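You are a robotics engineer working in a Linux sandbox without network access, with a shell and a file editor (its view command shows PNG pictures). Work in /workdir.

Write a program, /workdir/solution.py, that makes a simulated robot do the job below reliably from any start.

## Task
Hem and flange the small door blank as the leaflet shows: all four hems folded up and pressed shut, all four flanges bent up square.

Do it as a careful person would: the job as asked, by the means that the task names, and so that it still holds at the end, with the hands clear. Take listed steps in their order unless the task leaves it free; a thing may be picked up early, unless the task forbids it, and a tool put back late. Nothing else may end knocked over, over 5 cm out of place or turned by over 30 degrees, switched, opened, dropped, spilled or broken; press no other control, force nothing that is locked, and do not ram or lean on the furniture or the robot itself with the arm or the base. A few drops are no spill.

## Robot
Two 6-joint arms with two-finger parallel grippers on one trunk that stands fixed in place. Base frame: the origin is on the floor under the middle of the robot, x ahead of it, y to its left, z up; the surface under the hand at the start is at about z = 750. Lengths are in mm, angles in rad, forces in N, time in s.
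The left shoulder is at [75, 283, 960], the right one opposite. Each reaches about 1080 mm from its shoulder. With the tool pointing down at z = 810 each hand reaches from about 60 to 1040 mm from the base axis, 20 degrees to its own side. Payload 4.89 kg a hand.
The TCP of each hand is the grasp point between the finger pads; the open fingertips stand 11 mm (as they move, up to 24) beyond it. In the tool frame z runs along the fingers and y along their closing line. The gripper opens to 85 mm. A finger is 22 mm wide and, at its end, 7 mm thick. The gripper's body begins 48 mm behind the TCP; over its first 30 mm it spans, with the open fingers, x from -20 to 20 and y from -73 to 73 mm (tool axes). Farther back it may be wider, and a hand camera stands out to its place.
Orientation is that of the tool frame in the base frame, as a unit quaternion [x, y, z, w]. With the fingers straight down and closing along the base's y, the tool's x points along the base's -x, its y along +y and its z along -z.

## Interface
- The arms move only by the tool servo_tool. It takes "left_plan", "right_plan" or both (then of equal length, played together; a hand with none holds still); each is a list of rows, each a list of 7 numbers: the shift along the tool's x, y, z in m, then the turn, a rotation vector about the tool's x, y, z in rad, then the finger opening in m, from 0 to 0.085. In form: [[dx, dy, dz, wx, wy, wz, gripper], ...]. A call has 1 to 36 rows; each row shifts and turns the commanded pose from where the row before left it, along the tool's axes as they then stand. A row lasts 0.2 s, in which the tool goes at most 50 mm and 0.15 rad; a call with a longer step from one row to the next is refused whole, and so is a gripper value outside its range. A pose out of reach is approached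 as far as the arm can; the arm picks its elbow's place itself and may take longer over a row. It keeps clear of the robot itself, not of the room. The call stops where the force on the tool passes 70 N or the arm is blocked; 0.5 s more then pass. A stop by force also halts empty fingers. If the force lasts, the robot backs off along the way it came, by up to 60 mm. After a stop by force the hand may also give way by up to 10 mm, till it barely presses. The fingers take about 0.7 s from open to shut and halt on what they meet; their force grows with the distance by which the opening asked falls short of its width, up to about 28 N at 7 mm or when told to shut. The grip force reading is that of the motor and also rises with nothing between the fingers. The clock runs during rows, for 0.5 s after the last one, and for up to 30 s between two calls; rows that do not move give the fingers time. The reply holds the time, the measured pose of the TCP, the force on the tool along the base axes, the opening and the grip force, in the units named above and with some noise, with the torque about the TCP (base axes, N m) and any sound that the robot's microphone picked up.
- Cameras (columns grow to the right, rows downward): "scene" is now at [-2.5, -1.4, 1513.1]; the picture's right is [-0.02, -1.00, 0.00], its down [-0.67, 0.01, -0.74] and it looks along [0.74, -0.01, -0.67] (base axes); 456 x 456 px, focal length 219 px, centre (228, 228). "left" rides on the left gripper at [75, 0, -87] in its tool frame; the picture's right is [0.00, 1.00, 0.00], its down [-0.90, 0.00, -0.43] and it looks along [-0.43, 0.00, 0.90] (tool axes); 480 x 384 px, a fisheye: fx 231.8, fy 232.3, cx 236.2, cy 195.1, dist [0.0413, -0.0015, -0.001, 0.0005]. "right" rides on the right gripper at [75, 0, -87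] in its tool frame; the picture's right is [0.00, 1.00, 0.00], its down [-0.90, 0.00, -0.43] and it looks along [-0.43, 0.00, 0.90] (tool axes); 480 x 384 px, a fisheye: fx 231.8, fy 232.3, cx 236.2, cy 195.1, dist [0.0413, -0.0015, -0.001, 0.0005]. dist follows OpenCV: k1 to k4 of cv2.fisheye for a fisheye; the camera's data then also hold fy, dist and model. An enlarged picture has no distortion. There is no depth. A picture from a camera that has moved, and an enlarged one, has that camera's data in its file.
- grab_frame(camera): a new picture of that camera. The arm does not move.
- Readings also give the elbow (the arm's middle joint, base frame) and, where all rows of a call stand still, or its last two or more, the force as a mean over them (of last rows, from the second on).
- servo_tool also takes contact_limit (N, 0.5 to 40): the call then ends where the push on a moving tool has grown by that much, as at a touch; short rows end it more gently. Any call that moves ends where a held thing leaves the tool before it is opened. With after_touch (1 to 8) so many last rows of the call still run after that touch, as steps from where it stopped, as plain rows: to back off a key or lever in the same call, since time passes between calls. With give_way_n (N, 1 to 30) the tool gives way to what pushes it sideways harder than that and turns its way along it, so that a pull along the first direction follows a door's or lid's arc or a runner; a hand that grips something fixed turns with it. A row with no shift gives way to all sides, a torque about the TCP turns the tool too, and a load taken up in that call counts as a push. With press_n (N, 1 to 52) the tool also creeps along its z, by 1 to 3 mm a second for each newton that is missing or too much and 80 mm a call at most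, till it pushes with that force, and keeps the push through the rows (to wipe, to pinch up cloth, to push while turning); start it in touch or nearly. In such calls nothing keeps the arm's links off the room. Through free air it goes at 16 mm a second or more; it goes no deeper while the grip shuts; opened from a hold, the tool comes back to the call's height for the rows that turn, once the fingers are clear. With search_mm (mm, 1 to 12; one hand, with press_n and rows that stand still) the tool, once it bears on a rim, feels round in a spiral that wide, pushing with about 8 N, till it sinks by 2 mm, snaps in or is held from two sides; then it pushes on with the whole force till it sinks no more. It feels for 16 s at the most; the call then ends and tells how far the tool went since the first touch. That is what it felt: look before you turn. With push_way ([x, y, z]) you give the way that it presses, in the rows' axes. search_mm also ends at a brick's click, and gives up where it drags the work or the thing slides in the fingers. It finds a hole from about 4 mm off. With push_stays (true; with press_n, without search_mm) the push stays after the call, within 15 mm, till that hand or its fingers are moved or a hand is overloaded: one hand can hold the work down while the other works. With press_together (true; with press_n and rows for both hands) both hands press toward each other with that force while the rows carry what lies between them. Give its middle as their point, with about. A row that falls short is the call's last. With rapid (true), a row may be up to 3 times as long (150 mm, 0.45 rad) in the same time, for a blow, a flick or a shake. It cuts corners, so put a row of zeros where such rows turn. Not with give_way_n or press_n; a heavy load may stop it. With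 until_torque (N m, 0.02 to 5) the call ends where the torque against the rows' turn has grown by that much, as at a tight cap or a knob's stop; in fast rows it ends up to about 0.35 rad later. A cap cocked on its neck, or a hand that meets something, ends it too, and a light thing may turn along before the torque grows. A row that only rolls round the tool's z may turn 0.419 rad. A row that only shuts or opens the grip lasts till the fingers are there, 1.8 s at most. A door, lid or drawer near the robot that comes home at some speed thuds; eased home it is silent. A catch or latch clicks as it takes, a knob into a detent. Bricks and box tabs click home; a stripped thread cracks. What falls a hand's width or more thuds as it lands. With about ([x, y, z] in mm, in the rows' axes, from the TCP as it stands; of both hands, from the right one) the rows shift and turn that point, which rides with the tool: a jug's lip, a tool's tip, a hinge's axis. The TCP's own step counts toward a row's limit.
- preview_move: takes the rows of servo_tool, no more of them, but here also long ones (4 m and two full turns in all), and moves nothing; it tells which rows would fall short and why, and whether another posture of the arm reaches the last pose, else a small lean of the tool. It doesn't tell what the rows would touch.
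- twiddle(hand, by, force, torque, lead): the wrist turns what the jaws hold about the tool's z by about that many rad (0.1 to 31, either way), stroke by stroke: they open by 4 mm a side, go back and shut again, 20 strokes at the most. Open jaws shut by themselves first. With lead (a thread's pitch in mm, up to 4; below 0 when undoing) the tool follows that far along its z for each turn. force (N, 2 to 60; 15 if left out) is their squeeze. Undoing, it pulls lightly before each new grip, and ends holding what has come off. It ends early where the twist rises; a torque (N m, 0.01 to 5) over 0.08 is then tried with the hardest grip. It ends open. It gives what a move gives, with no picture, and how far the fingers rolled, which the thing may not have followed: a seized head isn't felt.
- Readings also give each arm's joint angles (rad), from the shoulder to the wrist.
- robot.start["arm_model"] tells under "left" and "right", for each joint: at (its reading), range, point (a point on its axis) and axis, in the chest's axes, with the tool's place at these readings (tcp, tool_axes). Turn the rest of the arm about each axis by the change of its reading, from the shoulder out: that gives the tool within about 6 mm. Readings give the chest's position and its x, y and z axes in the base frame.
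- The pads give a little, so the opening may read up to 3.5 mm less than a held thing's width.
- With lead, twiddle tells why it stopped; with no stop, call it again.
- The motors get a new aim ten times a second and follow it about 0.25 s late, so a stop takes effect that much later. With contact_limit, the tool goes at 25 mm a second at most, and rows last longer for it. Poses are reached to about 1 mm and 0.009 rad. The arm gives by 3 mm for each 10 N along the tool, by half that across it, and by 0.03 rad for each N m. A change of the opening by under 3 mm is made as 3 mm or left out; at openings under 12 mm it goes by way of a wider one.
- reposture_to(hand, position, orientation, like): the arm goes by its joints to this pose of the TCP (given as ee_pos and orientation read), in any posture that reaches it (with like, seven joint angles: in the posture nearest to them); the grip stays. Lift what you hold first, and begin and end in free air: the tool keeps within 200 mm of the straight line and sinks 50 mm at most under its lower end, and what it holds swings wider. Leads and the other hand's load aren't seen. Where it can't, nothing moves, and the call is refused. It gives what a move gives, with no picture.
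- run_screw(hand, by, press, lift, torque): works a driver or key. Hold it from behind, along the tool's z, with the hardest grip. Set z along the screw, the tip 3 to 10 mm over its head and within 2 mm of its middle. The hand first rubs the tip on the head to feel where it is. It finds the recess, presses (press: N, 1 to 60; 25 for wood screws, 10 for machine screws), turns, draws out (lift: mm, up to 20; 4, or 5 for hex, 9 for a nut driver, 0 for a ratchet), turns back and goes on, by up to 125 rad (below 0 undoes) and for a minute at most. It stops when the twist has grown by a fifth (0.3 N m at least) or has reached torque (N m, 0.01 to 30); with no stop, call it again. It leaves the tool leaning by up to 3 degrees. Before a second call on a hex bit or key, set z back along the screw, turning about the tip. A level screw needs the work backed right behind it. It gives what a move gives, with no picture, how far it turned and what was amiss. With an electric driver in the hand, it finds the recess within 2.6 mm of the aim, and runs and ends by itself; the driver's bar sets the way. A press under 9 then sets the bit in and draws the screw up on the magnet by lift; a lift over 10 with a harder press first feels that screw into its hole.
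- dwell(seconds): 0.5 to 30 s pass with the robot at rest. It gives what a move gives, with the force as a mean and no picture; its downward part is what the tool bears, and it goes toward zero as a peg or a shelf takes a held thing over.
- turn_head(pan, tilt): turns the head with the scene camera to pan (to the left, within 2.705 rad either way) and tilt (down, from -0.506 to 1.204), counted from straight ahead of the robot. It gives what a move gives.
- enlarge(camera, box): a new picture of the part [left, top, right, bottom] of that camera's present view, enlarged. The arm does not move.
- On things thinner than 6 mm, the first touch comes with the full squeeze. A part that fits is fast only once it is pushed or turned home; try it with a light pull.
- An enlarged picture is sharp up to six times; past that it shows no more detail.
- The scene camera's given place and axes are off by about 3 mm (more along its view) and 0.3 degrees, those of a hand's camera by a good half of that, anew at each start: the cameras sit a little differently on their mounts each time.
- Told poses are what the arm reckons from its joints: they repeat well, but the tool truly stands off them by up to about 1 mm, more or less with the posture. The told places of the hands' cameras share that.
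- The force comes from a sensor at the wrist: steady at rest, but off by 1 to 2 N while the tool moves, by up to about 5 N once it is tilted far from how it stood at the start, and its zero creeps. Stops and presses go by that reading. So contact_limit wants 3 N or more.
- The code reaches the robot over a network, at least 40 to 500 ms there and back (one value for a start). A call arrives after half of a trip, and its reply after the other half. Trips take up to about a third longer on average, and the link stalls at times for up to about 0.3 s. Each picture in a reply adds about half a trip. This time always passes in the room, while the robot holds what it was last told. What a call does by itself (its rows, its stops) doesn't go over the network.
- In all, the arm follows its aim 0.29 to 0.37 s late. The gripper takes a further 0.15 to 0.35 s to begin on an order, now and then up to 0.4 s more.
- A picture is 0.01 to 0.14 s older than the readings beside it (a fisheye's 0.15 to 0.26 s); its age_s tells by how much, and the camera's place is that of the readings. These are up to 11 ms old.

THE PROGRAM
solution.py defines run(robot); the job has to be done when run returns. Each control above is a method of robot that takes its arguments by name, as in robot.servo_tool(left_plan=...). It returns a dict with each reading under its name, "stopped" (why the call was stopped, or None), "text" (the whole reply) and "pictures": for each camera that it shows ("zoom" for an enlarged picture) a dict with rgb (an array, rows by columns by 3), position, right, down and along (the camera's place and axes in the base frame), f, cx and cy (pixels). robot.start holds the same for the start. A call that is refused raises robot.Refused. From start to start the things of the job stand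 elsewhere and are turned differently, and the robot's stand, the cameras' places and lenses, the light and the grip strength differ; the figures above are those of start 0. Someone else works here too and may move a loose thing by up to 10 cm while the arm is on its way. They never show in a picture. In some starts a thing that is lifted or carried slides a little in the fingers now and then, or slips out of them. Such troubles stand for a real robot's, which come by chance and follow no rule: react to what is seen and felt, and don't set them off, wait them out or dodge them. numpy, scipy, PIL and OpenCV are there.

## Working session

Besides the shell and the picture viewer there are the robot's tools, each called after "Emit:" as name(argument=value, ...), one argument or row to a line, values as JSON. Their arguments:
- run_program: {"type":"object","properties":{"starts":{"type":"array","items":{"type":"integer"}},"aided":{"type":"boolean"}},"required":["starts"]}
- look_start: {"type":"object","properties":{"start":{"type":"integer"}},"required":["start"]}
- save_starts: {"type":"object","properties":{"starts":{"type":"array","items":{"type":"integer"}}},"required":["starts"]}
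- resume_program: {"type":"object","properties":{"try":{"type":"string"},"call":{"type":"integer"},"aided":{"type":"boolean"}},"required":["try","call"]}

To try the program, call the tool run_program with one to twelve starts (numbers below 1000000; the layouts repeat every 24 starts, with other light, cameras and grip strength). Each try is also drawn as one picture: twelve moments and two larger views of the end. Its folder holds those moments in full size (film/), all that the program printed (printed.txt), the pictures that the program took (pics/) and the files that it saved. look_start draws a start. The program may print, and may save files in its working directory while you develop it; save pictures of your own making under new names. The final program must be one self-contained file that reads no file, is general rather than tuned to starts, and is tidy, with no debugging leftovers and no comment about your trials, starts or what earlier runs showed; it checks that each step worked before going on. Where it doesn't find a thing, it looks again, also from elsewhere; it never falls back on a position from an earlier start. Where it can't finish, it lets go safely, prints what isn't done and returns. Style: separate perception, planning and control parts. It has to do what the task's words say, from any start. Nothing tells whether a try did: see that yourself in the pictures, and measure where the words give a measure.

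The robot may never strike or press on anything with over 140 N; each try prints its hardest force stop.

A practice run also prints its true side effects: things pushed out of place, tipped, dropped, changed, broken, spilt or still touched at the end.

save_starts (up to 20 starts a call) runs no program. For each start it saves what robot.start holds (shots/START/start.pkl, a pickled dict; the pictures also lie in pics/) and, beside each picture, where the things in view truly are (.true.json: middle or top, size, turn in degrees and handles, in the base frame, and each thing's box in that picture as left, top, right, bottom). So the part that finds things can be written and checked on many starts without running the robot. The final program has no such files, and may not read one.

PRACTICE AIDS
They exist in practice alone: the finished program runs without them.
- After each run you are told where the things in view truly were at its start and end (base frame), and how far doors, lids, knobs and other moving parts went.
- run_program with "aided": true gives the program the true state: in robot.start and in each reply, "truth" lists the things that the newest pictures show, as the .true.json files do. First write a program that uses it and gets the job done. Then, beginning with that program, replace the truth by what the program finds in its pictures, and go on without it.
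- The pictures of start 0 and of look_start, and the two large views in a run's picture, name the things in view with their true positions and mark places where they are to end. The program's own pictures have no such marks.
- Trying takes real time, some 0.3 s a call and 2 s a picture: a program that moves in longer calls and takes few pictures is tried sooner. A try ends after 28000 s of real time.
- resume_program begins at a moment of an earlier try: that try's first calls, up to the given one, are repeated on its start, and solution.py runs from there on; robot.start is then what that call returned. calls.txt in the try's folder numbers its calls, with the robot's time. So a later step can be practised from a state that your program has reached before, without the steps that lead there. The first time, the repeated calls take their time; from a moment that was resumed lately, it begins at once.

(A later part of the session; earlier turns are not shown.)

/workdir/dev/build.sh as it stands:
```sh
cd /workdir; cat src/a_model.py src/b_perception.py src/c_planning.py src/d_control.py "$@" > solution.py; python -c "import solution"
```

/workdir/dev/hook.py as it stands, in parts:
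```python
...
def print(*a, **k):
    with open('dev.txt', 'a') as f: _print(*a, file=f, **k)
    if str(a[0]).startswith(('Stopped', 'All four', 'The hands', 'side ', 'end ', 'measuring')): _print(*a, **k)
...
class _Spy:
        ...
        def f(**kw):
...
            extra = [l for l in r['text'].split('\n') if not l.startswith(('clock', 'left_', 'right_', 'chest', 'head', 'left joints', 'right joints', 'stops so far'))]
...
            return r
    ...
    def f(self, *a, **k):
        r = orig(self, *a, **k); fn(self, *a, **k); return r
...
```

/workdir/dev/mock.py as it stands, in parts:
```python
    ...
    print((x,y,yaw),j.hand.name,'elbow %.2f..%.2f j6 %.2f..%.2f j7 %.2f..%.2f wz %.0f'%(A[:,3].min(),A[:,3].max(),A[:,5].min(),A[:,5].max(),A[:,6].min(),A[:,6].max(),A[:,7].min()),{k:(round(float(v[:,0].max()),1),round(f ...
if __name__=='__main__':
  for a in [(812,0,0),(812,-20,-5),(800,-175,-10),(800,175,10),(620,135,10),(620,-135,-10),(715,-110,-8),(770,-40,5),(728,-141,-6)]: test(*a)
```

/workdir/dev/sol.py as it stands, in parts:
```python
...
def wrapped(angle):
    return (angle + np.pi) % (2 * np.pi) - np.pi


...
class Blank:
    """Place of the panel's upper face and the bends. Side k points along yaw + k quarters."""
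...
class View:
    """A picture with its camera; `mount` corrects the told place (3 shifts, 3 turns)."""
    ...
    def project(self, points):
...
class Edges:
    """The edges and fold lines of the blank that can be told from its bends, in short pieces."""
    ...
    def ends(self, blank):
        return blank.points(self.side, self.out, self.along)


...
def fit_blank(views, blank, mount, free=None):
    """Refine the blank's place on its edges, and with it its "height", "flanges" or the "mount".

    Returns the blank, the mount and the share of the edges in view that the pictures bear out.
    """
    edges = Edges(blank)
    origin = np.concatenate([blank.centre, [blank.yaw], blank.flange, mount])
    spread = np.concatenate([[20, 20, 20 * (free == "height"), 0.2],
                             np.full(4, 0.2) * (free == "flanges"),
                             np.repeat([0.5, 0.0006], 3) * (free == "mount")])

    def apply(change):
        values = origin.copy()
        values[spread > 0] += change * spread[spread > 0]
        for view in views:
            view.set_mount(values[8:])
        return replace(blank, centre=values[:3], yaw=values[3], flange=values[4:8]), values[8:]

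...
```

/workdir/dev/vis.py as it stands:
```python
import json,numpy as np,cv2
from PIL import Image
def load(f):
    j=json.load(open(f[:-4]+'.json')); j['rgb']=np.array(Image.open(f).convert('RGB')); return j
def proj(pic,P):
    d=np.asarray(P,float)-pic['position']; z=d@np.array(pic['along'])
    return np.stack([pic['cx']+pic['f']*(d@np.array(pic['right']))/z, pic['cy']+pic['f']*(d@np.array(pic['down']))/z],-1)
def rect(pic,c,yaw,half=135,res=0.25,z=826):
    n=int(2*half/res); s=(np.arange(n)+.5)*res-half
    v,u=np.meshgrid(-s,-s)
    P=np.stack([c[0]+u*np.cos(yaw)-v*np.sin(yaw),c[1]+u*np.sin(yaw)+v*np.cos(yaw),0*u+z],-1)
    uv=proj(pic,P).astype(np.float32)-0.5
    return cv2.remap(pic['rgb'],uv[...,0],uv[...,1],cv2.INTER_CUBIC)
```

```bash
cd /workdir/dev; cat > t3.py <<'E'
import pickle,glob,sys
import numpy as np
from vis import load
from PIL import Image
np.set_printoptions(precision=2,suppress=True,linewidth=200)
SRC=''.join(open(f'/workdir/src/{f}.py').read() for f in('a_model','b_perception','c_planning','d_control'))
def module(*subs):
    s=SRC
    for a,b in subs: assert a in s,a; s=s.replace(a,b)
    import types; m=types.ModuleType('m'); sys.modules['m']=m; exec(s,m.__dict__); return m
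def entries(run):
    F=[f for f in sorted(glob.glob(f'/workdir/runs/{run}/pics/*.png')) if not f.split('/')[-1].startswith('000')]
    for e in pickle.load(open(f'/workdir/runs/{run}/log.pkl','rb')): e['files']=F[:e['np']]; yield e
NAMES=['hinge','left','lock','right']
def truepose(T):
    H=[82,68,82,68]; pts=[];loc=[]
    for k,n in enumerate(NAMES):
        if n+' flange' in T: pts.append(T[n+' flange']['pivot'][:2]); loc.append(1j**k*H[k])
        if n+' hem' in T and n+' flange' in T and abs(T[n+' flange']['now'])<3: pts.append(T[n+' hem']['pivot'][:2]); loc.append(1j**k*(H[k]+28))
    if len(pts)<3: return None
    pts=np.array(pts)@[1,1j]; loc=np.array(loc); rot=np.sum((pts-pts.mean())*np.conj(loc-loc.mean())); rot/=abs(rot); c=pts.mean()-rot*loc.mean()
    return np.array([c.real,c.imag]),np.angle(rot)
def draw(M,view,b,sc=2):
    cv2=M.cv2; im=cv2.resize(np.array(view.picture['rgb']),None,fx=sc,fy=sc,interpolation=cv2.INTER_CUBIC)
    for a in view.project(M.Edges(b,5).ends(b)).mean(1)*sc-0.5: cv2.circle(im,(int(a[0]*8),int(a[1]*8)),8,(255,0,0),-1,cv2.LINE_AA,3)
    return im
if __name__=='__main__':
  for pr in ('[0.5, 0.0006]','[1.0, 0.0015]','[1.0, 0.003]','[3.0, 0.006]'):
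    M=module(('[0.5, 0.0006]',pr))
    for run in sys.argv[1:]:
        L=[];C=[]
        for e in entries(run):
            b=M.Blank(e['centre'],e['yaw'],e['flange'],e['hem'])
            if e['kind']=='cal': b,mount,sh=M.fit_blank([M.View(load(f)) for f in e['files'][-3:]],b,np.zeros(6),'mount'); cal=(mount[:3],mount[3:]*1000,round(sh,2)); last=b
            elif e['kind']=='locate' and e['mount'].any():
                last,_,sh=M.fit_blank([M.View(load(e['files'][-1]))],b,mount); t=truepose(e['T'])
                if t: L.append([*(last.centre[:2]-t[0]),np.degrees(M.wrapped(last.yaw-t[1])),sh])
            elif e['kind']=='confirm' and e['mount'].any() and e['files'][-1].endswith(('right.png' if run.endswith('4') else 'left.png')):
                n,_,sh=M.fit_blank([M.View(load(e['files'][-1]))],M.replace(b,centre=last.centre),mount,'height'); C.append([np.linalg.norm((n.centre-last.centre)[:2]),sh])
        print(pr,run,*cal,'loc',np.mean(L,0),np.std(L,0)[:2],'conf',np.mean(C,0))
E
python t3.py 017_start4 017_start6
```

```text
[0.5, 0.0006] 017_start4 [-0.98  0.97  1.4 ] [-0.81 -0.66 -0.32] 0.78 loc [-1.46  0.65 -0.24  0.81] [0.65 0.47] conf [1.19 0.7 ]
[0.5, 0.0006] 017_start6 [0.3  0.38 0.33] [-0.47  0.31  0.16] 0.85 loc [-0.74 -0.45 -0.    0.9 ] [0.47 0.23] conf [1.12 0.76]
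[1.0, 0.0015] 017_start4 [-0.52  0.67  1.34] [-2.04 -2.03 -1.38] 0.79 loc [-1.41  0.63 -0.23  0.82] [0.65 0.48] conf [1.15 0.71]
[1.0, 0.0015] 017_start6 [0.11 0.06 0.28] [-1.58  0.9   0.55] 0.87 loc [-0.67 -0.43 -0.02  0.9 ] [0.45 0.24] conf [1.2  0.75]
[1.0, 0.003] 017_start4 [ 0.76 -0.49  1.3 ] [-5.85 -5.52 -4.96] 0.82 loc [-1.32  0.79 -0.17  0.82] [0.66 0.59] conf [1.46 0.71]
[1.0, 0.003] 017_start6 [-0.21 -0.51  0.18] [-3.51  1.75  1.25] 0.88 loc [-0.67 -0.46 -0.03  0.89] [0.46 0.24] conf [1.39 0.77]
[3.0, 0.006] 017_start4 [ 2.86 -2.64  1.06] [-13.02 -11.35 -10.13] 0.86 loc [-1.29  0.74 -0.07  0.81] [0.64 0.5 ] conf [2.07 0.7 ]
[3.0, 0.006] 017_start6 [-0.61 -1.3   0.01] [-6.06  3.16  1.34] 0.88 loc [-0.71 -0.48  0.01  0.89] [0.47 0.26] conf [1.55 0.75]
```

```bash
cd /workdir && wc -l src/*.py && cat src/a_model.py src/c_planning.py
```

```text
   98 src/a_model.py
  193 src/b_perception.py
  163 src/c_planning.py
  377 src/d_control.py
  831 total
"""Hem and flange the small door blank.

The blank lies loose on a channel offcut. Each hem and flange is pinched where it
overhangs the channel and swung up about its fold line. The raised part then serves as a
handle to turn the blank, so that the next side faces the robot. Hems are leant over and
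pressed shut on the channel. The order is the leaflet's: side hems, end hems, side
flanges, end flanges.

Lengths are in mm and angles in rad; places are in the base frame.
"""
from dataclasses import dataclass, field, replace

import cv2
import numpy as np
from scipy.ndimage import gaussian_filter1d
from scipy.optimize import least_squares
from scipy.spatial.transform import Rotation

DEG = np.pi / 180
QUARTER = np.pi / 2
UP = np.array([0.0, 0.0, 1.0])


def direction(azimuth):
    return np.array([np.cos(azimuth), np.sin(azimuth), 0.0])


def rotation(axis, angle):
    return Rotation.from_rotvec(np.asarray(axis, float) * angle).as_matrix()


def wrapped(angle):
    return (angle + np.pi) % (2 * np.pi) - np.pi


def level_distance(a, b):
    return float(np.hypot(a[0] - b[0], a[1] - b[1]))


# --------------------------------------------------------------------------------------
# The work
# --------------------------------------------------------------------------------------

PANEL_HALF = np.array([82.0, 68.0, 82.0, 68.0])  # middle to fold line; odd sides are long
FLANGE_WIDTH, HEM_WIDTH = 28.0, 15.0
CHANNEL_HALF = (80.0, 66.5)
CHANNEL_HEIGHT = 75.0
BENCH_HEIGHT = 750.0
HALF_THICKNESS = 0.4
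HEM_SHUT = 174 * DEG
HEM, FLANGE = "hem", "flange"


@dataclass
class Blank:
    """Place of the panel's upper face and the bends. Side k points along yaw + k quarters."""
    centre: np.ndarray
    yaw: float
    flange: np.ndarray = field(default_factory=lambda: np.zeros(4))
    hem: np.ndarray = field(default_factory=lambda: np.zeros(4))

    def azimuth(self, side):
        return self.yaw + side * QUARTER

    def bends(self, part):
        return self.hem if part == HEM else self.flange

    def hinge(self, side, part):
        """The middle of a fold line."""
        reach = PANEL_HALF[side] + (FLANGE_WIDTH if part == HEM else 0.0)
        return self.centre + direction(self.azimuth(side)) * reach - UP * HALF_THICKNESS

    def points(self, side, out, along):
        """Places of the points that lie `out` from and `along` a flange's fold when flat."""
        on_flange = np.minimum(out, FLANGE_WIDTH)
        on_hem = out - on_flange
        first, second = self.flange[side], self.flange[side] + self.hem[side]
        reach = PANEL_HALF[side] + on_flange * np.cos(first) + on_hem * np.cos(second)
        height = on_flange * np.sin(first) + on_hem * np.sin(second)
        cos, sin = np.cos(self.azimuth(side)), np.sin(self.azimuth(side))
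        return self.centre + np.stack(
            [reach * cos - along * sin, reach * sin + along * cos, height], axis=-1)


@dataclass
class Channel:
    centre: np.ndarray
    yaw: float

    def half_width(self, azimuth):
        return CHANNEL_HALF[round((azimuth - self.yaw) / QUARTER) % 2]

    def overhang(self, point, azimuth):
        """How far a point lies beyond the edge of the top that faces this way."""
        facing = self.yaw + round((azimuth - self.yaw) / QUARTER) * QUARTER
        return (point - self.centre) @ direction(facing) - self.half_width(facing)


# --------------------------------------------------------------------------------------
# Planning
# --------------------------------------------------------------------------------------

FINGERTIP = 24.5  # shut fingertips beyond the TCP
CAMERA_IN_TOOL = np.array([75.0, 0.0, -87.0])
DOWNWARD = np.diag([-1.0, 1.0, -1.0])
UPRIGHT_REACH = 880.0  # of an upright tool at the work's height, from the arm's first axis
LOW_PITCH, UPRIGHT, HEM_CARRIED, HEM_LEANT = 35 * DEG, 91 * DEG, 108 * DEG, 131 * DEG
PART_BENT = 45 * DEG  # stands for any bend between flat and upright


@dataclass(frozen=True)
class Pinch:
    """How a part is held: jaw openings, the TCP's distances from the fold, readings when held."""
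    opening: float
    low_distance: float
    raised_distance: float
    seated_distance: float
    thinnest: float
    thickest: float


PINCHES = {HEM: Pinch(32.0, 27.0, 29.5, 30.0, 0.5, 2.6),
           FLANGE: Pinch(56.0, 28.0, 33.0, 31.0, 1.5, 4.2)}


@dataclass(frozen=True)
class Step:
    """One fold, with the blank's quarter turns on the channel before and after it."""
    side: int
    part: str
    turns_before: int
    turns_after: int

    def __str__(self):
        return f"{('end', 'side')[self.side % 2]} {self.part} {self.side // 2 + 1}"


def plan_steps(blank, half_turn):
    """The folds in the leaflet's order.

    Each fold ends with a turn that brings the next one to the robot or to its left. Every
    hem goes to the far side, where the channel's length leaves room to press it.
    """
    side = min((1, 3), key=lambda k: abs(wrapped(blank.azimuth(k) - 135 * DEG)))
    first_turn = -1 if faces_left(blank, side) else half_turn
    steps, turns = [], 0
    for part, turn, to_next_side in (
            (HEM, first_turn, 2), (HEM, half_turn, 1), (HEM, -1, 2), (HEM, half_turn, 1),
            (FLANGE, -1, 2), (FLANGE, 1, 3), (FLANGE, half_turn, 2), (FLANGE, 0, 0)):
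        steps.append(Step(side, part, turns, turns + turn))
        side, turns = (side + to_next_side) % 4, turns + turn
    return steps


def faces_left(blank, side):
    return np.sin(blank.azimuth(side)) > 0.7


def centred(blank, channel, turns):
    return replace(blank, centre=channel.centre, yaw=channel.yaw + turns * QUARTER)


def overhang(blank, channel, step):
    """How far the step's fold line lies beyond the channel's edge."""
    return channel.overhang(blank.hinge(step.side, step.part), blank.azimuth(step.side))


def shifted(blank, side, distance):
    return replace(blank, centre=blank.centre + direction(blank.azimuth(side)) * distance)


def within_reach(blank, spot, arm_base):
    """The blank drawn toward an arm as far as an upright tool at a spot on it needs."""
    excess = np.clip(level_distance(spot, arm_base) - UPRIGHT_REACH, 0.0, 35.0)
    return replace(blank, centre=blank.centre + excess * np.array([-0.65, 0.8 * np.sign(arm_base[1]), 0]))


def place_for_pinch(blank, channel, step, arm_base):
    """As central as leaves the fold line clear of the channel."""
    goal = centred(blank, channel, step.turns_before)
    goal = shifted(goal, step.side, max(0.0, 5.0 - overhang(goal, channel, step)))
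    return within_reach(goal, goal.hinge(step.side, step.part), arm_base)


def place_after_turn(blank, channel, step, following, arm_base):
    """A hem must lie on the channel to be pressed; else the next fold is to overhang it."""
    if step.part == HEM:
        goal = centred(blank, channel, step.turns_after)
        goal = shifted(goal, step.side, -5.0 - overhang(goal, channel, step))
        return within_reach(goal, press_pose(goal, step.side, 10, 0)[0], arm_base)
    goal = place_for_pinch(blank, channel, following or step, arm_base)
    return within_reach(goal, goal.hinge(step.side, FLANGE), arm_base)


def tool_axes(heading, pitch, camera_side):
    """Fingers along a heading and pitched down, closing in the upright plane through it."""
    along = direction(heading) * np.cos(pitch) - UP * np.sin(pitch)
    across = direction(heading + camera_side * QUARTER)
    return np.column_stack([across, np.cross(along, across), along])


def pinch_pose(blank, step, camera_side, pitch, distance):
    """The tool aimed at the step's fold line, in the plane of a part bent up by `pitch`."""
    axes = tool_axes(blank.azimuth(step.side) + np.pi, pitch, camera_side)
    return blank.hinge(step.side, step.part) - axes[:, 2] * distance, axes


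def camera_side_for(blank, step, turn):
    """The side for the hand's camera that keeps the wrist's roll small throughout a turn."""
    def widest_roll(camera_side):
        roll = wrapped(blank.azimuth(step.side) + camera_side * QUARTER)
        return max(abs(roll), abs(roll + turn)) - 0.5 * camera_side
    return min((1, -1), key=widest_roll)


def raising_path(blank, step, camera_side):
    pinch = PINCHES[step.part]
    distances = pinch.low_distance, pinch.raised_distance
    return [pinch_pose(blank, step, camera_side, pitch,
                       np.interp(pitch, [LOW_PITCH, LOW_PITCH + 30 * DEG], distances))
            for pitch in np.linspace(LOW_PITCH, UPRIGHT, 23)[1:]]


def turning_path(blank, goal, channel, step, camera_side, pitch):
    """Turn the blank by its raised part, a little aside from the leaflet; lean a hem over."""
    distance = PINCHES[step.part].seated_distance
    turn = goal.yaw - blank.yaw
    aside = channel.centre + [-15.0, 15.0, 0.0]
    stops = np.array([blank.centre, aside, aside, goal.centre] if abs(turn) > 45 * DEG
                     else np.linspace(blank.centre, goal.centre, 4))
    carried = HEM_CARRIED if step.part == HEM else UPRIGHT
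    path = []
    for share in np.linspace(0, 1, max(8, int(abs(turn) / 0.07)) + 1)[1:]:
        centre = np.array([np.interp(share, [0, 0.25, 0.6, 1], stops[:, i]) for i in range(3)])
        under_way = replace(blank, centre=centre, yaw=blank.yaw + turn * share)
        path.append(pinch_pose(under_way, step, camera_side,
                               np.interp(share, [0, 0.33], [pitch, carried]), distance))
    if step.part == HEM:
        for share in np.linspace(0, 1, 10)[1:]:
            lifted = replace(goal, centre=goal.centre + UP * 3 * share ** 2)  # room to open the jaws
            path.append(pinch_pose(lifted, step, camera_side,
                                   HEM_CARRIED + (HEM_LEANT - HEM_CARRIED) * share, distance))
    return path


def press_pose(blank, side, inward, height):
    """Shut fingers upright, their width across a hem, the tips this high over the sheet."""
    azimuth = blank.azimuth(side)
    spot = blank.hinge(side, HEM) - direction(azimuth) * inward + UP * (FINGERTIP + height)
    return spot, tool_axes(azimuth + QUARTER, QUARTER, 1)


def viewing_pose(centre, arm_base, spin):
    """The hand's camera over the blank, the whole rig leant toward the arm if that is far."""
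    lean = np.clip((level_distance(centre, arm_base) - 780.0) / 435.0, 0.0, 0.25)
    axis = np.cross(UP, arm_base - centre)
    rig = rotation(axis / np.linalg.norm(axis), lean) @ rotation(UP, spin)
    axes = rig @ rotation([0, 1, 0], -10 * DEG) @ DOWNWARD
    return centre + rig @ [-90.0, 0.0, 270.0] - axes @ CAMERA_IN_TOOL, axes
```

```bash
cd /workdir && cat src/d_control.py
```

```text
# --------------------------------------------------------------------------------------
# Control
# --------------------------------------------------------------------------------------

class Mishap(Exception):
    """Something went wrong that another attempt may mend."""


class Unfinished(Exception):
    """The job cannot be finished."""


class Hand:
    """One arm with its gripper and camera."""

    def __init__(self, robot, name):
        self.robot, self.name = robot, name
        self.reading = robot.start
        self.opening = min(robot.start[f"{name}_width"], 85.0)
        self.base = np.add(robot.start["chest position"], robot.start["arm_model"][name]["point"][0])
        self.mount = np.zeros(6)

    @property
    def pose(self):
        return (np.array(self.reading[f"{self.name}_ee_pos"]),
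                Rotation.from_quat(self.reading[f"{self.name}_orientation"]).as_matrix())

    @property
    def width(self):
        return self.reading[f"{self.name}_width"]

    @property
    def upward_force(self):
        return self.reading[f"{self.name}_contact_force"][2]

    def rows(self, path, stride):
        rows, (place, axes) = [], self.pose
        for goal, goal_axes in path:
            shift, turn = goal - place, Rotation.from_matrix(axes.T @ goal_axes).as_rotvec()
            count = int(max(np.linalg.norm(shift) / stride, np.linalg.norm(turn) / 0.13)) + 1
            for _ in range(count):
                row = [*axes.T @ shift / count / 1000, *turn / count, self.opening / 1000]
                rows.append([float(value) for value in row])
                axes = axes @ rotation(turn, 1 / count)
            place = goal
        return rows

    def move(self, path, opening=None, stride=40.0, settle=0, contact_limit=None):
        """Go through (place, axes) poses, `stride` mm a row at most. True if a touch ended it."""
        self.opening = self.opening if opening is None else opening
        rows = self.rows(list(path) + [path[-1]] * settle, stride)
        options = {} if contact_limit is None else {"contact_limit": contact_limit}
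        for first in range(0, len(rows), 36):
            self.reading = self.robot.servo_tool(
                **{f"{self.name}_plan": rows[first:first + 36]}, **options)
            if self.reading["stopped"] and contact_limit is not None:
                return True
            if self.reading["stopped"]:
                raise Mishap(f"the {self.name} arm was stopped: {self.reading['stopped']}")
        if "out of reach" in self.reading["text"] and np.linalg.norm(self.pose[0] - path[-1][0]) > 3:
            raise Mishap(f"the {self.name} arm fell short")
        return False

    def set_jaws(self, opening):
        self.move([self.pose], opening, settle=1)

    def rise_to(self, height):
        """Up, and a little toward the shoulder, since the reach is shorter higher up."""
        place, axes = self.pose
        if place[2] < height - 2:
            slant = (self.base - place) * [1, 1, 0] / level_distance(self.base, place)
            self.move([(place + (UP + 0.4 * slant) * (height - place[2]), axes)])

    def withdraw(self, opening):
        """Open the jaws and draw back along the fingers."""
        self.set_jaws(opening)
        place, axes = self.pose
        self.move([(place - axes[:, 2] * 35, axes)], stride=10.0)

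    def park(self):
        self.rise_to(BENCH_HEIGHT + 250)
        self.move([(np.array([380.0, np.sign(self.base[1]) * 450, BENCH_HEIGHT + 400]), DOWNWARD)], 85.0)

    def wide_view(self):
        return View(self.robot.grab_frame(camera=self.name)["pictures"][self.name], self.mount)

    def sharp_view(self, box=(106, 25, 366, 285)):
        return View(self.robot.enlarge(camera=self.name, box=list(box))["pictures"]["zoom"], self.mount)


class Job:
    """The folds one after the other, each checked by sight and touch before the next."""

    ATTEMPTS = 4
    SEEN = 0.6  # share of its edges at which the blank counts as seen

    def __init__(self, robot):
        self.robot = robot
        self.left, self.right = Hand(robot, "left"), Hand(robot, "right")
        self.hand = self.left
        self.blank = Blank(np.array([720.0, 0.0, BENCH_HEIGHT + CHANNEL_HEIGHT + 1]), 0.0)
        self.channel = None
        self.handled = False  # touched by the robot since it was last located
        self.steps, self.done = [], []

    def run(self):
        self.left.park()
        self.right.park()
        self.survey(90 * DEG)
        left, right = (level_distance(self.blank.centre, hand.base) for hand in (self.left, self.right))
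        if left > max(UPRIGHT_REACH - 35, right + 10):
            self.hand = self.right
        self.retry("measuring the blank", self.calibrate)
        self.channel = Channel(self.blank.centre, self.blank.yaw)
        self.steps = plan_steps(self.blank, -2 if self.hand is self.left else 2)
        for step, following in zip(self.steps, self.steps[1:] + [None]):
            self.retry(step, lambda: self.fold(step, following))
            self.done.append(step)
        self.inspect()

    def inspect(self):
        views = [self.overview(spin * DEG) for spin in (60, -60, 0)]
        blank, _, share = fit_blank(views, self.blank, self.hand.mount, "flanges")
        self.debug_inspect(blank, share)

    def retry(self, what, action):
        for _ in range(self.ATTEMPTS):
            try:
                return action()
            except Mishap as mishap:
                print(f"{what}: {mishap}")
                self.get_clear()
                self.locate()
        raise Unfinished(f"{what} failed {self.ATTEMPTS} times")

    def get_clear(self):
        """Let go and lift the hands off the work; the idle one goes aside."""
        for hand in (self.left, self.right):
            if hand.pose[0][2] < self.blank.centre[2] + 70:
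                hand.withdraw(max(hand.opening, hand.width + 8))
            hand.rise_to(self.blank.centre[2] + 105)
        if self.hand is self.right:
            self.left.park()

    # Looking

    def survey(self, yaw_range):
        """Search the bench with the head's camera, turning the head if need be."""
        guess = self.blank
        for look in range(4):
            if look:
                bearing = (0.0, 0.5, -0.5)[look - 1]
                self.robot.turn_head(pan=bearing, tilt=0.75)
                guess = replace(guess, centre=direction(bearing) * 720 + UP * guess.centre[2])
            whole = View(self.robot.grab_frame(camera="scene")["pictures"]["scene"])
            middle = np.clip(whole.project(guess.centre), 95, whole.image.shape[0] - 95)
            box = [int(value) for value in (*middle - 95, *middle + 95)]
            view = View(self.robot.enlarge(camera="scene", box=box)["pictures"]["zoom"])
            blank, share = detect_blank(view, guess, np.zeros(6), 300, yaw_range, cell=2.0, count=8)
            if share >= self.SEEN:
                self.blank = blank
                return
        raise Unfinished("the blank is not to be seen")

    def overview(self, spin=0.0):
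        self.hand.rise_to(self.blank.centre[2] + 105)
        self.hand.move([viewing_pose(self.blank.centre, self.hand.base, spin)], 85.0, settle=1)
        return self.hand.sharp_view()

    def locate(self):
        """Find the blank from above; failing that from other sides, then with the head."""
        before = self.blank
        for look, spin in enumerate(np.array([0, 40, -40, 0, 40, -40]) * DEG):
            if look == 3:
                self.hand.park()
                self.survey(40 * DEG)
            blank, share = detect_blank(self.overview(spin), self.blank, self.hand.mount, 110, 36 * DEG,
                                        free=None if self.channel else "height")
            if share >= self.SEEN:
                well_framed = level_distance(blank.centre, self.blank.centre) < 30
                self.blank = blank
                if well_framed:
                    break
        else:
            raise Unfinished("the blank is not to be seen")
        if self.channel and not self.handled and level_distance(before.centre, blank.centre) > 6:
            turn = blank.yaw - before.yaw
            centre = blank.centre + rotation(UP, turn) @ (self.channel.centre - before.centre)
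            self.channel = Channel(centre, self.channel.yaw + turn)
        self.handled = False

    def confirm(self, hand):
        """A last glance before touching: the blank must still lie where it was seen."""
        view = hand.wide_view()
        near, _, near_share = fit_blank([view], self.blank, hand.mount, "height")
        best, best_share = detect_blank(view, self.blank, hand.mount, 110, 15 * DEG, free="height")
        self.debug_confirm(view, near, near_share, best, best_share)
        if best_share < near_share + 0.1:
            best = near
        if level_distance(best.centre, self.blank.centre) > 7:
            raise Mishap("the blank has been moved")

    def calibrate(self):
        """Feel the blank's height, and find the camera's true mount from three sides."""
        hand = self.hand
        self.locate()
        on_sheet = self.blank.centre + UP * FINGERTIP
        hand.move([(on_sheet + UP * 50, DOWNWARD)], 0.0, settle=1)
        self.confirm(hand)
        hand.move([(on_sheet + UP * 10, DOWNWARD)], stride=15.0, settle=1)
        if not hand.move([(on_sheet - UP * 10, DOWNWARD)], stride=1.5, contact_limit=4):
            raise Mishap("the fingers did not meet the blank")
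        height = hand.pose[0][2] - FINGERTIP
        self.blank = replace(self.blank, centre=np.append(self.blank.centre[:2], height))
        views = [self.overview(spin * DEG) for spin in (60, -60, 0)]
        blank, mount, share = fit_blank(views, self.blank, np.zeros(6), "mount")
        if share < self.SEEN or np.linalg.norm(mount[:3]) > 10:
            raise Mishap("the pictures of the blank disagree")
        self.blank, hand.mount = blank, mount

    # Folding

    def fold(self, step, following):
        """Carry out a step, from however far an earlier attempt at it got."""
        if self.blank.bends(step.part)[step.side] < UPRIGHT:
            self.present(step)
        goal = place_after_turn(self.blank, self.channel, step, following, self.hand.base)
        wanted = HEM_LEANT if step.part == HEM else UPRIGHT
        bend = self.blank.bends(step.part)[step.side]
        if bend < wanted or not self.lies_at(goal):
            self.bend_and_turn(step, goal)
            self.locate()
            if not self.lies_at(goal):
                raise Mishap("the blank slid in the fingers")
        if step.part == HEM:
            self.press(step.side)

    def lies_at(self, goal):
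        return (level_distance(self.blank.centre, goal.centre) < 10
                and abs(self.blank.yaw - goal.yaw) < 8 * DEG)

    def present(self, step):
        """Have the part overhang the channel within reach, sliding the blank if need be."""
        base = self.raiser(step).base
        for _ in range(self.ATTEMPTS):
            blank, goal = self.blank, place_for_pinch(self.blank, self.channel, step, base)
            if (overhang(blank, self.channel, step) > 1 and level_distance(blank.centre, goal.centre) < 24
                    and level_distance(blank.hinge(step.side, step.part), base) < UPRIGHT_REACH + 8):
                return
            self.slide(goal)
            self.locate()
        raise Unfinished("the blank does not slide on the channel")

    def slide(self, goal):
        hand = self.hand
        start, end = self.blank.centre + UP * FINGERTIP, goal.centre + UP * FINGERTIP
        hand.move([(start + UP * 50, DOWNWARD)], 0.0, settle=1)
        self.confirm(hand)
        self.handled = True
        hand.move([(start + UP * 4, DOWNWARD)], stride=12.0)
        path = [start, start - UP * 3.5, start - UP * 3.5, end - UP * 3.5, end - UP * 3.5, end + UP * 10]
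        hand.move([(place, DOWNWARD) for place in path], stride=5.0)
        self.blank = replace(self.blank, centre=goal.centre)

    def raiser(self, step):
        """A part at the left is out of the right arm's way, so the left arm raises it."""
        return self.left if faces_left(self.blank, step.side) else self.hand

    def bend_and_turn(self, step, goal):
        camera_side = camera_side_for(self.blank, step, goal.yaw - self.blank.yaw)
        raiser = self.raiser(step)
        if self.blank.bends(step.part)[step.side] >= UPRIGHT:
            pitch = self.take_from_above(step, camera_side)
        elif raiser is self.hand:
            pitch = self.raise_part(raiser, step, camera_side)
        else:
            self.hand.park()
            self.raise_part(raiser, step, camera_side)
            self.get_clear()
            self.locate()
            pitch = self.take_from_above(step, camera_side)
        self.turn(step, goal, camera_side, pitch)
        self.hand.withdraw(9.0)

    def pinch(self, hand, step, thickest=None):
        """Shut the jaws, or check shut ones: the part must be between the pads."""
        if hand.opening > 0:
            hand.set_jaws(0.0)
        pinch = PINCHES[step.part]
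        if not pinch.thinnest <= hand.width <= (thickest or pinch.thickest):
            raise Mishap(f"the {step.part} is not held: the jaws read {hand.width:.1f} mm")

    def raise_part(self, hand, step, camera_side):
        """Pinch an overhanging part and swing it upright. Ends holding it; gives the pitch."""
        blank, pinch = self.blank, PINCHES[step.part]
        bends = blank.bends(step.part)
        hand.move([pinch_pose(blank, step, camera_side, 70 * DEG, distance) for distance in (130, 90)],
                  pinch.opening, settle=1)
        self.confirm(hand)
        self.handled = True
        hand.move([pinch_pose(blank, step, camera_side, pitch, pinch.low_distance + back)
                   for pitch, back in ((50 * DEG, 55), (LOW_PITCH, 45), (LOW_PITCH, 30), (LOW_PITCH, 15),
                                       (LOW_PITCH, 5), (LOW_PITCH, 0))], settle=1)
        bends[step.side] = PART_BENT
        self.pinch(hand, step, thickest=12.0)
        hand.move(raising_path(blank, step, camera_side), settle=1)
        self.pinch(hand, step)
        bends[step.side] = UPRIGHT
        hand.set_jaws(10.0)
        hand.move([pinch_pose(blank, step, camera_side, UPRIGHT, pinch.seated_distance)], settle=1)
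        self.pinch(hand, step)
        return UPRIGHT

    def take_from_above(self, step, camera_side):
        """Pinch a part that stands up already. Gives the pitch."""
        hand, distance = self.hand, PINCHES[step.part].seated_distance
        pitch = 100 * DEG if step.part == HEM else UPRIGHT
        hand.move([pinch_pose(self.blank, step, camera_side, pitch, distance + 48)], 24.0, settle=1)
        self.confirm(hand)
        self.handled = True
        hand.move([pinch_pose(self.blank, step, camera_side, pitch, distance)], stride=12.0, settle=1)
        self.blank.bends(step.part)[step.side] = pitch
        self.pinch(hand, step)
        return pitch

    def turn(self, step, goal, camera_side, pitch):
        hand, start = self.hand, self.blank
        try:
            hand.move(turning_path(start, goal, self.channel, step, camera_side, pitch), settle=1)
        finally:
            place, axes = hand.pose
            azimuth = np.arctan2(axes[1, 0], axes[0, 0]) + camera_side * QUARTER
            midway = (start.yaw + goal.yaw) / 2
            held = replace(start, yaw=midway + wrapped(azimuth - step.side * QUARTER - midway))
            hinge = place + axes[:, 2] * PINCHES[step.part].seated_distance
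            shift = (hinge - held.hinge(step.side, step.part)) * [1, 1, 0]
            self.blank = replace(held, centre=held.centre + shift)
        self.pinch(hand, step)
        if step.part == HEM:
            self.blank.hem[step.side] = HEM_LEANT

    def press(self, side):
        """Press a leaning hem shut. It is, if the tips got down while they covered its edge."""
        hand, blank = self.hand, self.blank
        hand.move([press_pose(blank, side, 9, 45)], 0.0, settle=1)
        self.confirm(hand)
        self.handled = True
        hand.move([press_pose(blank, side, 9, 15)], stride=15.0, settle=1)
        hand.move([press_pose(blank, side, 9, 6), press_pose(blank, side, 10, 2),
                   press_pose(blank, side, 10, -9)], stride=1.5, settle=2)
        tips = hand.pose[0] - UP * FINGERTIP
        gap = tips[2] - blank.centre[2]
        self.debug_press(gap)
        hand.move([press_pose(blank, side, 10, 30)], stride=10.0)
        if gap > 8:
            blank.hem[side] = HEM_CARRIED
        self.locate()
        inward = (self.blank.hinge(side, HEM) - tips) @ direction(self.blank.azimuth(side))
        if gap > 2.2 or not 4 < inward < 18:
            raise Mishap(f"the hem is not shut: the tips got to {gap:.1f} mm, {inward:.0f} mm in")
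        self.blank.hem[side] = HEM_SHUT


def run(robot):
    job = Job(robot)
    try:
        job.run()
    except (Mishap, Unfinished, robot.Refused) as reason:
        left_over = [str(step) for step in job.steps if step not in job.done] or ["all folds"]
        print(f"Stopped: {reason}. Not done: {', '.join(left_over)}.")
    else:
        print("All four hems are shut and all four flanges are square.")
    try:
        job.get_clear()
        job.hand.park()
    except (Mishap, robot.Refused) as reason:
        print(f"The hands could not be parked: {reason}.")
```

```bash
cd /workdir && cat src/b_perception.py; cat dev/hook.py; cat dev/build.sh; cat dev/ed.py
```

```text
# --------------------------------------------------------------------------------------
# Perception
# --------------------------------------------------------------------------------------

class View:
    """A picture with its camera; `mount` corrects the told place (3 shifts, 3 turns)."""

    def __init__(self, picture, mount=np.zeros(6)):
        self.picture = picture
        self.image = cv2.GaussianBlur(np.asarray(picture["rgb"], np.float32), (0, 0), 0.7)
        told = np.column_stack([picture["right"], picture["down"], picture["along"]])
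        self.told_axes = Rotation.from_matrix(told).as_matrix()
        self.set_mount(mount)

    def set_mount(self, mount):
        self.position = np.asarray(self.picture["position"]) + self.told_axes @ mount[:3]
        self.axes = self.told_axes @ Rotation.from_rotvec(mount[3:]).as_matrix()

    def project(self, points):
        picture = self.picture
        local = (points - self.position) @ self.axes
        if picture.get("model") == "fisheye":
            radius = np.hypot(local[..., 0], local[..., 1]) + 1e-9
            angle = np.arctan2(radius, local[..., 2])
            scale = angle * np.polyval([*picture["dist"][::-1], 1.0], angle ** 2) / radius
        else:
            scale = 1 / np.maximum(local[..., 2], 1e-3)
        focal = np.array([picture["f"], picture.get("fy", picture["f"])])
        return local[..., :2] * scale[..., None] * focal + [picture["cx"], picture["cy"]]

    def shows(self, pixels, margin=3):
        size = np.array(self.image.shape[1::-1])
        return np.all((pixels > margin) & (pixels < size - margin), axis=-1)

    def sample(self, pixels):
        grid = np.clip(pixels - 0.5, -1, 4000).astype(np.float32)
        return cv2.remap(self.image, grid[..., 0], grid[..., 1], cv2.INTER_CUBIC,
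                         borderMode=cv2.BORDER_REPLICATE)

    def onto_plane(self, points, height):
        """Where points seem to lie on a level plane."""
        rays = points - self.position
        return self.position + rays * ((height - self.position[2]) / rays[..., 2:])


class Edges:
    """The edges and fold lines of the blank that can be told from its bends, in short pieces."""

    def __init__(self, blank, piece=14.0):
        pieces = []
        for side in range(4):
            for start, end in self.lines(blank, side):
                start, end = np.array(start), np.array(end)
                count = max(1, round(np.linalg.norm(end - start) / piece))
                cuts = start + np.outer(np.linspace(0, 1, count + 1), end - start)
                pieces += [(side, side, a[0], b[0], a[1], b[1]) for a, b in zip(cuts, cuts[1:])]
        table = np.array(pieces).reshape(-1, 3, 2)
        self.side, self.out, self.along = table[:, 0].astype(int), table[:, 1], table[:, 2]

    @staticmethod
    def lines(blank, side):
        root = PANEL_HALF[(side + 1) % 4] - 1.5
        shoulder, rim, tip = root - 8.0, root - 20.7, FLANGE_WIDTH + HEM_WIDTH
        flat = blank.flange[side] == 0
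        lines = [((0, -root), (0, root))] if flat else []
        if flat or blank.flange[side] > 80 * DEG:
            lines.append(((FLANGE_WIDTH, -shoulder), (FLANGE_WIDTH, shoulder)))
            for sign in (-1, 1):
                lines.append(((2, sign * root), (20, sign * root)))
                lines.append(((20, sign * root), (FLANGE_WIDTH, sign * shoulder)))
        if flat and blank.hem[side] in (0, HEM_SHUT):
            lines.append(((tip, -rim), (tip, rim)))
            for sign in (-1, 1):
                lines.append(((FLANGE_WIDTH, sign * shoulder), (tip, sign * rim)))
        return lines

    def ends(self, blank):
        return blank.points(self.side, self.out, self.along)


def edge_directions(view, centre, steps):
    """Doubled angles of the picture's edges, as vectors, on a level grid about a centre."""
    pixels = view.project(np.dstack(np.broadcast_arrays(steps[None], steps[:, None], 0.0)) + centre)
    flat, seen = view.sample(pixels), view.shows(pixels)
    dx, dy = cv2.Sobel(flat, cv2.CV_32F, 1, 0), cv2.Sobel(flat, cv2.CV_32F, 0, 1)
    energy = (dx * dx + dy * dy).sum(2)
    grain = 3 * np.median(energy[seen]) + 1.0 if seen.any() else 1.0
    doubled = np.dstack([(dx * dx - dy * dy).sum(2), (2 * dx * dy).sum(2)])
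    doubled = doubled * (seen / (energy + grain))[..., None]
    return cv2.GaussianBlur(doubled.astype(np.float32), (0, 0), 0.6)


def likely_places(view, guess, radius, yaw_range, cell, count):
    """The places near a guess where the blank's edges agree best with the picture's.

    The sheet mirrors its surroundings, so only the directions of edges are compared.
    """
    edges = Edges(guess, piece=cell)
    yaws = guess.yaw + np.linspace(-yaw_range, yaw_range, 2 * round(yaw_range / DEG / cell) + 1)
    outlines = [view.onto_plane(edges.ends(replace(guess, yaw=yaw)), guess.centre[2]) for yaw in yaws]
    outlines = (np.array(outlines) - guess.centre)[..., :2] / cell
    half, slack = int(np.abs(outlines).max()) + 2, int(radius / cell)
    directions = edge_directions(view, guess.centre, np.arange(-half - slack, half + slack + 1) * cell)

    scores = []
    for outline in outlines:
        tangent = (outline[:, 1] - outline[:, 0]) @ [1, 1j]
        doubled = -(tangent / np.abs(tangent)) ** 2
        column, row = (np.round(outline.mean(1)).astype(int) + half).T
        template = np.zeros((2 * half + 1, 2 * half + 1, 2), np.float32)
        np.add.at(template, (row, column), np.column_stack([doubled.real, doubled.imag]))
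        scores.append(cv2.matchTemplate(directions, template, cv2.TM_CCORR))
    best, best_yaw = np.max(scores, axis=0), yaws[np.argmax(scores, axis=0)]

    places = []
    for _ in range(count):
        spot = cv2.minMaxLoc(best)[3]
        shift = np.append((np.array(spot) - slack) * cell, 0.0)
        places.append(replace(guess, centre=guess.centre + shift, yaw=best_yaw[spot[::-1]]))
        cv2.circle(best, spot, round(8 / cell), -1e9, -1)
    return places


def edge_profiles(view, ends, offsets):
    """Contrast across each piece of edge at these offsets in pixels; also middles and normals."""
    pixels = view.project(ends)
    tangent = pixels[:, 1] - pixels[:, 0]
    normal = tangent[:, ::-1] * [-1, 1] / (np.linalg.norm(tangent, axis=1, keepdims=True) + 1e-9)
    spots = pixels[:, :1] + np.linspace(0.12, 0.88, 8)[:, None] * tangent[:, None]
    strips = spots[:, :, None] + offsets[:, None] * normal[:, None, None]
    colours = view.sample(strips.reshape(-1, len(offsets), 2)).reshape(*strips.shape[:3], 3)
    slope = np.gradient(gaussian_filter1d(colours, 1.0, axis=1), offsets, axis=2)
    contrast = np.linalg.norm(slope, axis=3).mean(1)
    contrast = gaussian_filter1d(contrast, 0.8 / (offsets[1] - offsets[0]), axis=1)
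    return contrast * view.shows(pixels).all(1)[:, None], pixels.mean(1), normal


def find_edges(view, ends, reach):
    """For each piece the nearby edge in the picture: a pixel on it, its normal and a weight."""
    offsets = np.arange(-reach - 1.0, reach + 1.01, 0.25)
    contrast, middle, normal = edge_profiles(view, ends, offsets)
    peaks = (contrast > np.roll(contrast, 1, 1)) & (contrast > np.roll(contrast, -1, 1))
    merit = contrast * peaks * (np.abs(offsets) <= reach) * np.exp(-(offsets / reach) ** 2)
    chosen = merit.argmax(1)
    strength = (contrast * (merit > 0))[np.arange(len(chosen)), chosen]
    weight = np.clip((strength - 3.0) / 8.0, 0.0, 1.0)
    return middle + normal * offsets[chosen, None], normal, weight


def fit_blank(views, blank, mount, free=None):
    """Refine the blank's place on its edges, and with it its "height", "flanges" or the "mount".

    Returns the blank, the mount and the share of the edges in view that the pictures bear out.
    """
    edges = Edges(blank)
    origin = np.concatenate([blank.centre, [blank.yaw], blank.flange, mount])
    spread = np.concatenate([[20, 20, 20 * (free == "height"), 0.2],
                             np.full(4, 0.2) * (free == "flanges"),
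                             np.repeat([0.5, 0.0006], 3) * (free == "mount")])

    def apply(change):
        values = origin.copy()
        values[spread > 0] += change * spread[spread > 0]
        for view in views:
            view.set_mount(values[8:])
        return replace(blank, centre=values[:3], yaw=values[3], flange=values[4:8]), values[8:]

    def misses(change, found):
        ends = edges.ends(apply(change)[0])
        return np.concatenate([((view.project(ends).mean(1) - spot) * normal).sum(1)
                               for view, (spot, normal, _) in zip(views, found)])

    change = np.zeros(np.count_nonzero(spread))
    for reach in (6.0, 3.5, 2.5):
        ends = edges.ends(apply(change)[0])
        found = [find_edges(view, ends, reach) for view in views]
        weight = np.concatenate([each[2] for each in found])
        change = least_squares(
            lambda x: np.append(np.arctan(misses(x, found) / reach * 4) * reach / 4 * weight, 0.5 * x),
            change).x
    hits = np.sum((np.abs(misses(change, found)) < 1.2) & (weight > 0.2))
    in_view = sum(view.shows(view.project(ends)).all(1).sum() for view in views)
    return (*apply(change), hits / max(in_view, 0.7 * len(weight)))


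def detect_blank(view, guess, mount, radius, yaw_range, cell=1.5, count=3, free=None):
    """The best-fitting blank near a guess, and the share of its edges that were seen."""
    fits = [fit_blank([view], place, mount, free)
            for place in likely_places(view, guess, radius, yaw_range, cell, count)]
    blank, _, share = max(fits, key=lambda fit: fit[2])
    return blank, share




# ---- dev logging
np.set_printoptions(precision=1, suppress=True, linewidth=200)
import pickle
_print = print
def print(*a, **k):
    with open('dev.txt', 'a') as f: _print(*a, file=f, **k)
    if str(a[0]).startswith(('Stopped', 'All four', 'The hands', 'side ', 'end ', 'measuring')): _print(*a, **k)
NAMES = ['hinge', 'left', 'lock', 'right']
LOG = []
def _short(n): return n.replace(' of the small door blank', '').replace(' side', '').replace(' end', '')
class _Spy:
    def __init__(s, robot): s._r = robot; s.T = {}; s.n = 0; s.np = 0; s.last = robot.start
    def __getattr__(s, k):
        v = getattr(s._r, k)
        if k in ('start', 'Refused') or not callable(v): return v
        def f(**kw):
            r = v(**kw); s.n += 1; s.last = r if 'clock' in r else s.last
            if k in ('grab_frame', 'enlarge'): s.np += 1; s.T = {_short(t['name']): t for t in r.get('truth', [])}
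            extra = [l for l in r['text'].split('\n') if not l.startswith(('clock', 'left_', 'right_', 'chest', 'head', 'left joints', 'right joints', 'stops so far'))]
            if k == 'servo_tool' and (extra or r['stopped']) and 'contact_limit' not in kw: print('   NOTE', s.n, r['stopped'], [e[:160] for e in extra])
            return r
        return f
def _truepose(T):
    pts = []; loc = []
    for k, n in enumerate(NAMES):
        if n + ' flange' in T: pts.append(T[n + ' flange']['pivot'][:2]); loc.append(direction(k * QUARTER)[:2] * PANEL_HALF[k])
        if n + ' hem' in T and n + ' flange' in T and abs(T[n + ' flange']['now']) < 3: pts.append(T[n + ' hem']['pivot'][:2]); loc.append(direction(k * QUARTER)[:2] * (PANEL_HALF[k] + 28))
    if len(pts) < 3: return None
    pts = np.array(pts) @ [1, 1j]; loc = np.array(loc) @ [1, 1j]
    rot = np.sum((pts - pts.mean()) * np.conj(loc - loc.mean())); rot /= abs(rot); c = pts.mean() - rot * loc.mean()
    return np.array([c.real, c.imag]), np.angle(rot)
def _err(job, b):
    t = _truepose(job.robot.T)
    return 'err %s %.1f' % (b.centre[:2] - t[0], wrapped(b.yaw - t[1]) / DEG) if t else ''
def _bends(T):
    return ' '.join('%s%d=%.1f' % (p[0], k, T[n + ' ' + p]['now']) for p in ('hem', 'flange') for k, n in enumerate(NAMES) if n + ' ' + p in T and abs(T[n + ' ' + p]['now']) > 0.3 and T[n + ' ' + p]['now'] != 174)
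_share = [0]
_detect = detect_blank
def detect_blank(*a, **k):
    r = _detect(*a, **k); _share[0] = r[1]; return r
def _keep(job, kind, **k):
    import copy
    b = job.blank
    LOG.append(dict(kind=kind, n=job.robot.n, np=job.robot.np, T=job.robot.T, centre=b.centre.copy(), yaw=b.yaw, hem=b.hem.copy(), flange=b.flange.copy(), mount=job.hand.mount.copy(), **k))
    pickle.dump(LOG, open('log.pkl', 'wb'))
def _after(cls, name, fn):
    orig = getattr(cls, name)
    def f(self, *a, **k):
        r = orig(self, *a, **k); fn(self, *a, **k); return r
    setattr(cls, name, f)
def _p_loc(j, *a):
    ch = j.robot.T.get('channel offcut')
    print(' #%d t%.0f LOC' % (j.robot.n, j.robot.last['clock']), j.blank.centre, '%.1f sh%.2f' % (j.blank.yaw / DEG, _share[0]), _err(j, j.blank), _bends(j.robot.T), ('ch %s' % (np.array(ch['centre'][:2]) - j.channel.centre[:2])) if ch and j.channel else '')
    _keep(j, 'locate')
_after(Job, 'locate', _p_loc)
_after(Job, 'survey', _p_loc)
_after(Job, 'calibrate', lambda j: (print('CAL', j.hand.name, j.blank.centre, _err(j, j.blank), j.hand.mount[:3], j.hand.mount[3:] * 1000), _keep(j, 'cal')))
_pin = Job.pinch
def _pinch(j, hand, step, thickest=None):
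    try: _pin(j, hand, step, thickest)
    finally: print('   w%.1f' % hand.width, np.array(hand.reading[hand.name + '_contact_force']).round(0), end='')
Job.pinch = _pinch
_fold = Job.fold
def _f(j, step, following):
    print('==', step, step.side, j.hand.name); _fold(j, step, following)
Job.fold = _f
def _dc(j, view, near, ns, best, bs):
    print('   #%d CONF' % j.robot.n, (near.centre - j.blank.centre)[:2], '%.2f' % ns, (best.centre - j.blank.centre)[:2], '%.2f' % bs); _keep(j, 'confirm')
Job.debug_confirm = _dc
Job.debug_press = lambda j, gap: print('   gap %.1f F' % gap, j.hand.reading[j.hand.name + '_contact_force'])
Job.debug_inspect = lambda j, b, sh: (print('INSPECT', b.flange / DEG, '%.2f' % sh, _err(j, b), _bends(j.robot.T)), _keep(j, 'inspect'))
_run = run
def run(robot):
    _run(_Spy(robot))
cd /workdir; cat src/a_model.py src/b_perception.py src/c_planning.py src/d_control.py "$@" > solution.py; python -c "import solution"
def sub(s,a,b,n=1):
    assert s.count(a)>=1,a
    return s.replace(a,b)
def between(s,a,b,new):
    i=s.index(a); j=s.index(b,i); return s[:i]+new+s[j:]
```

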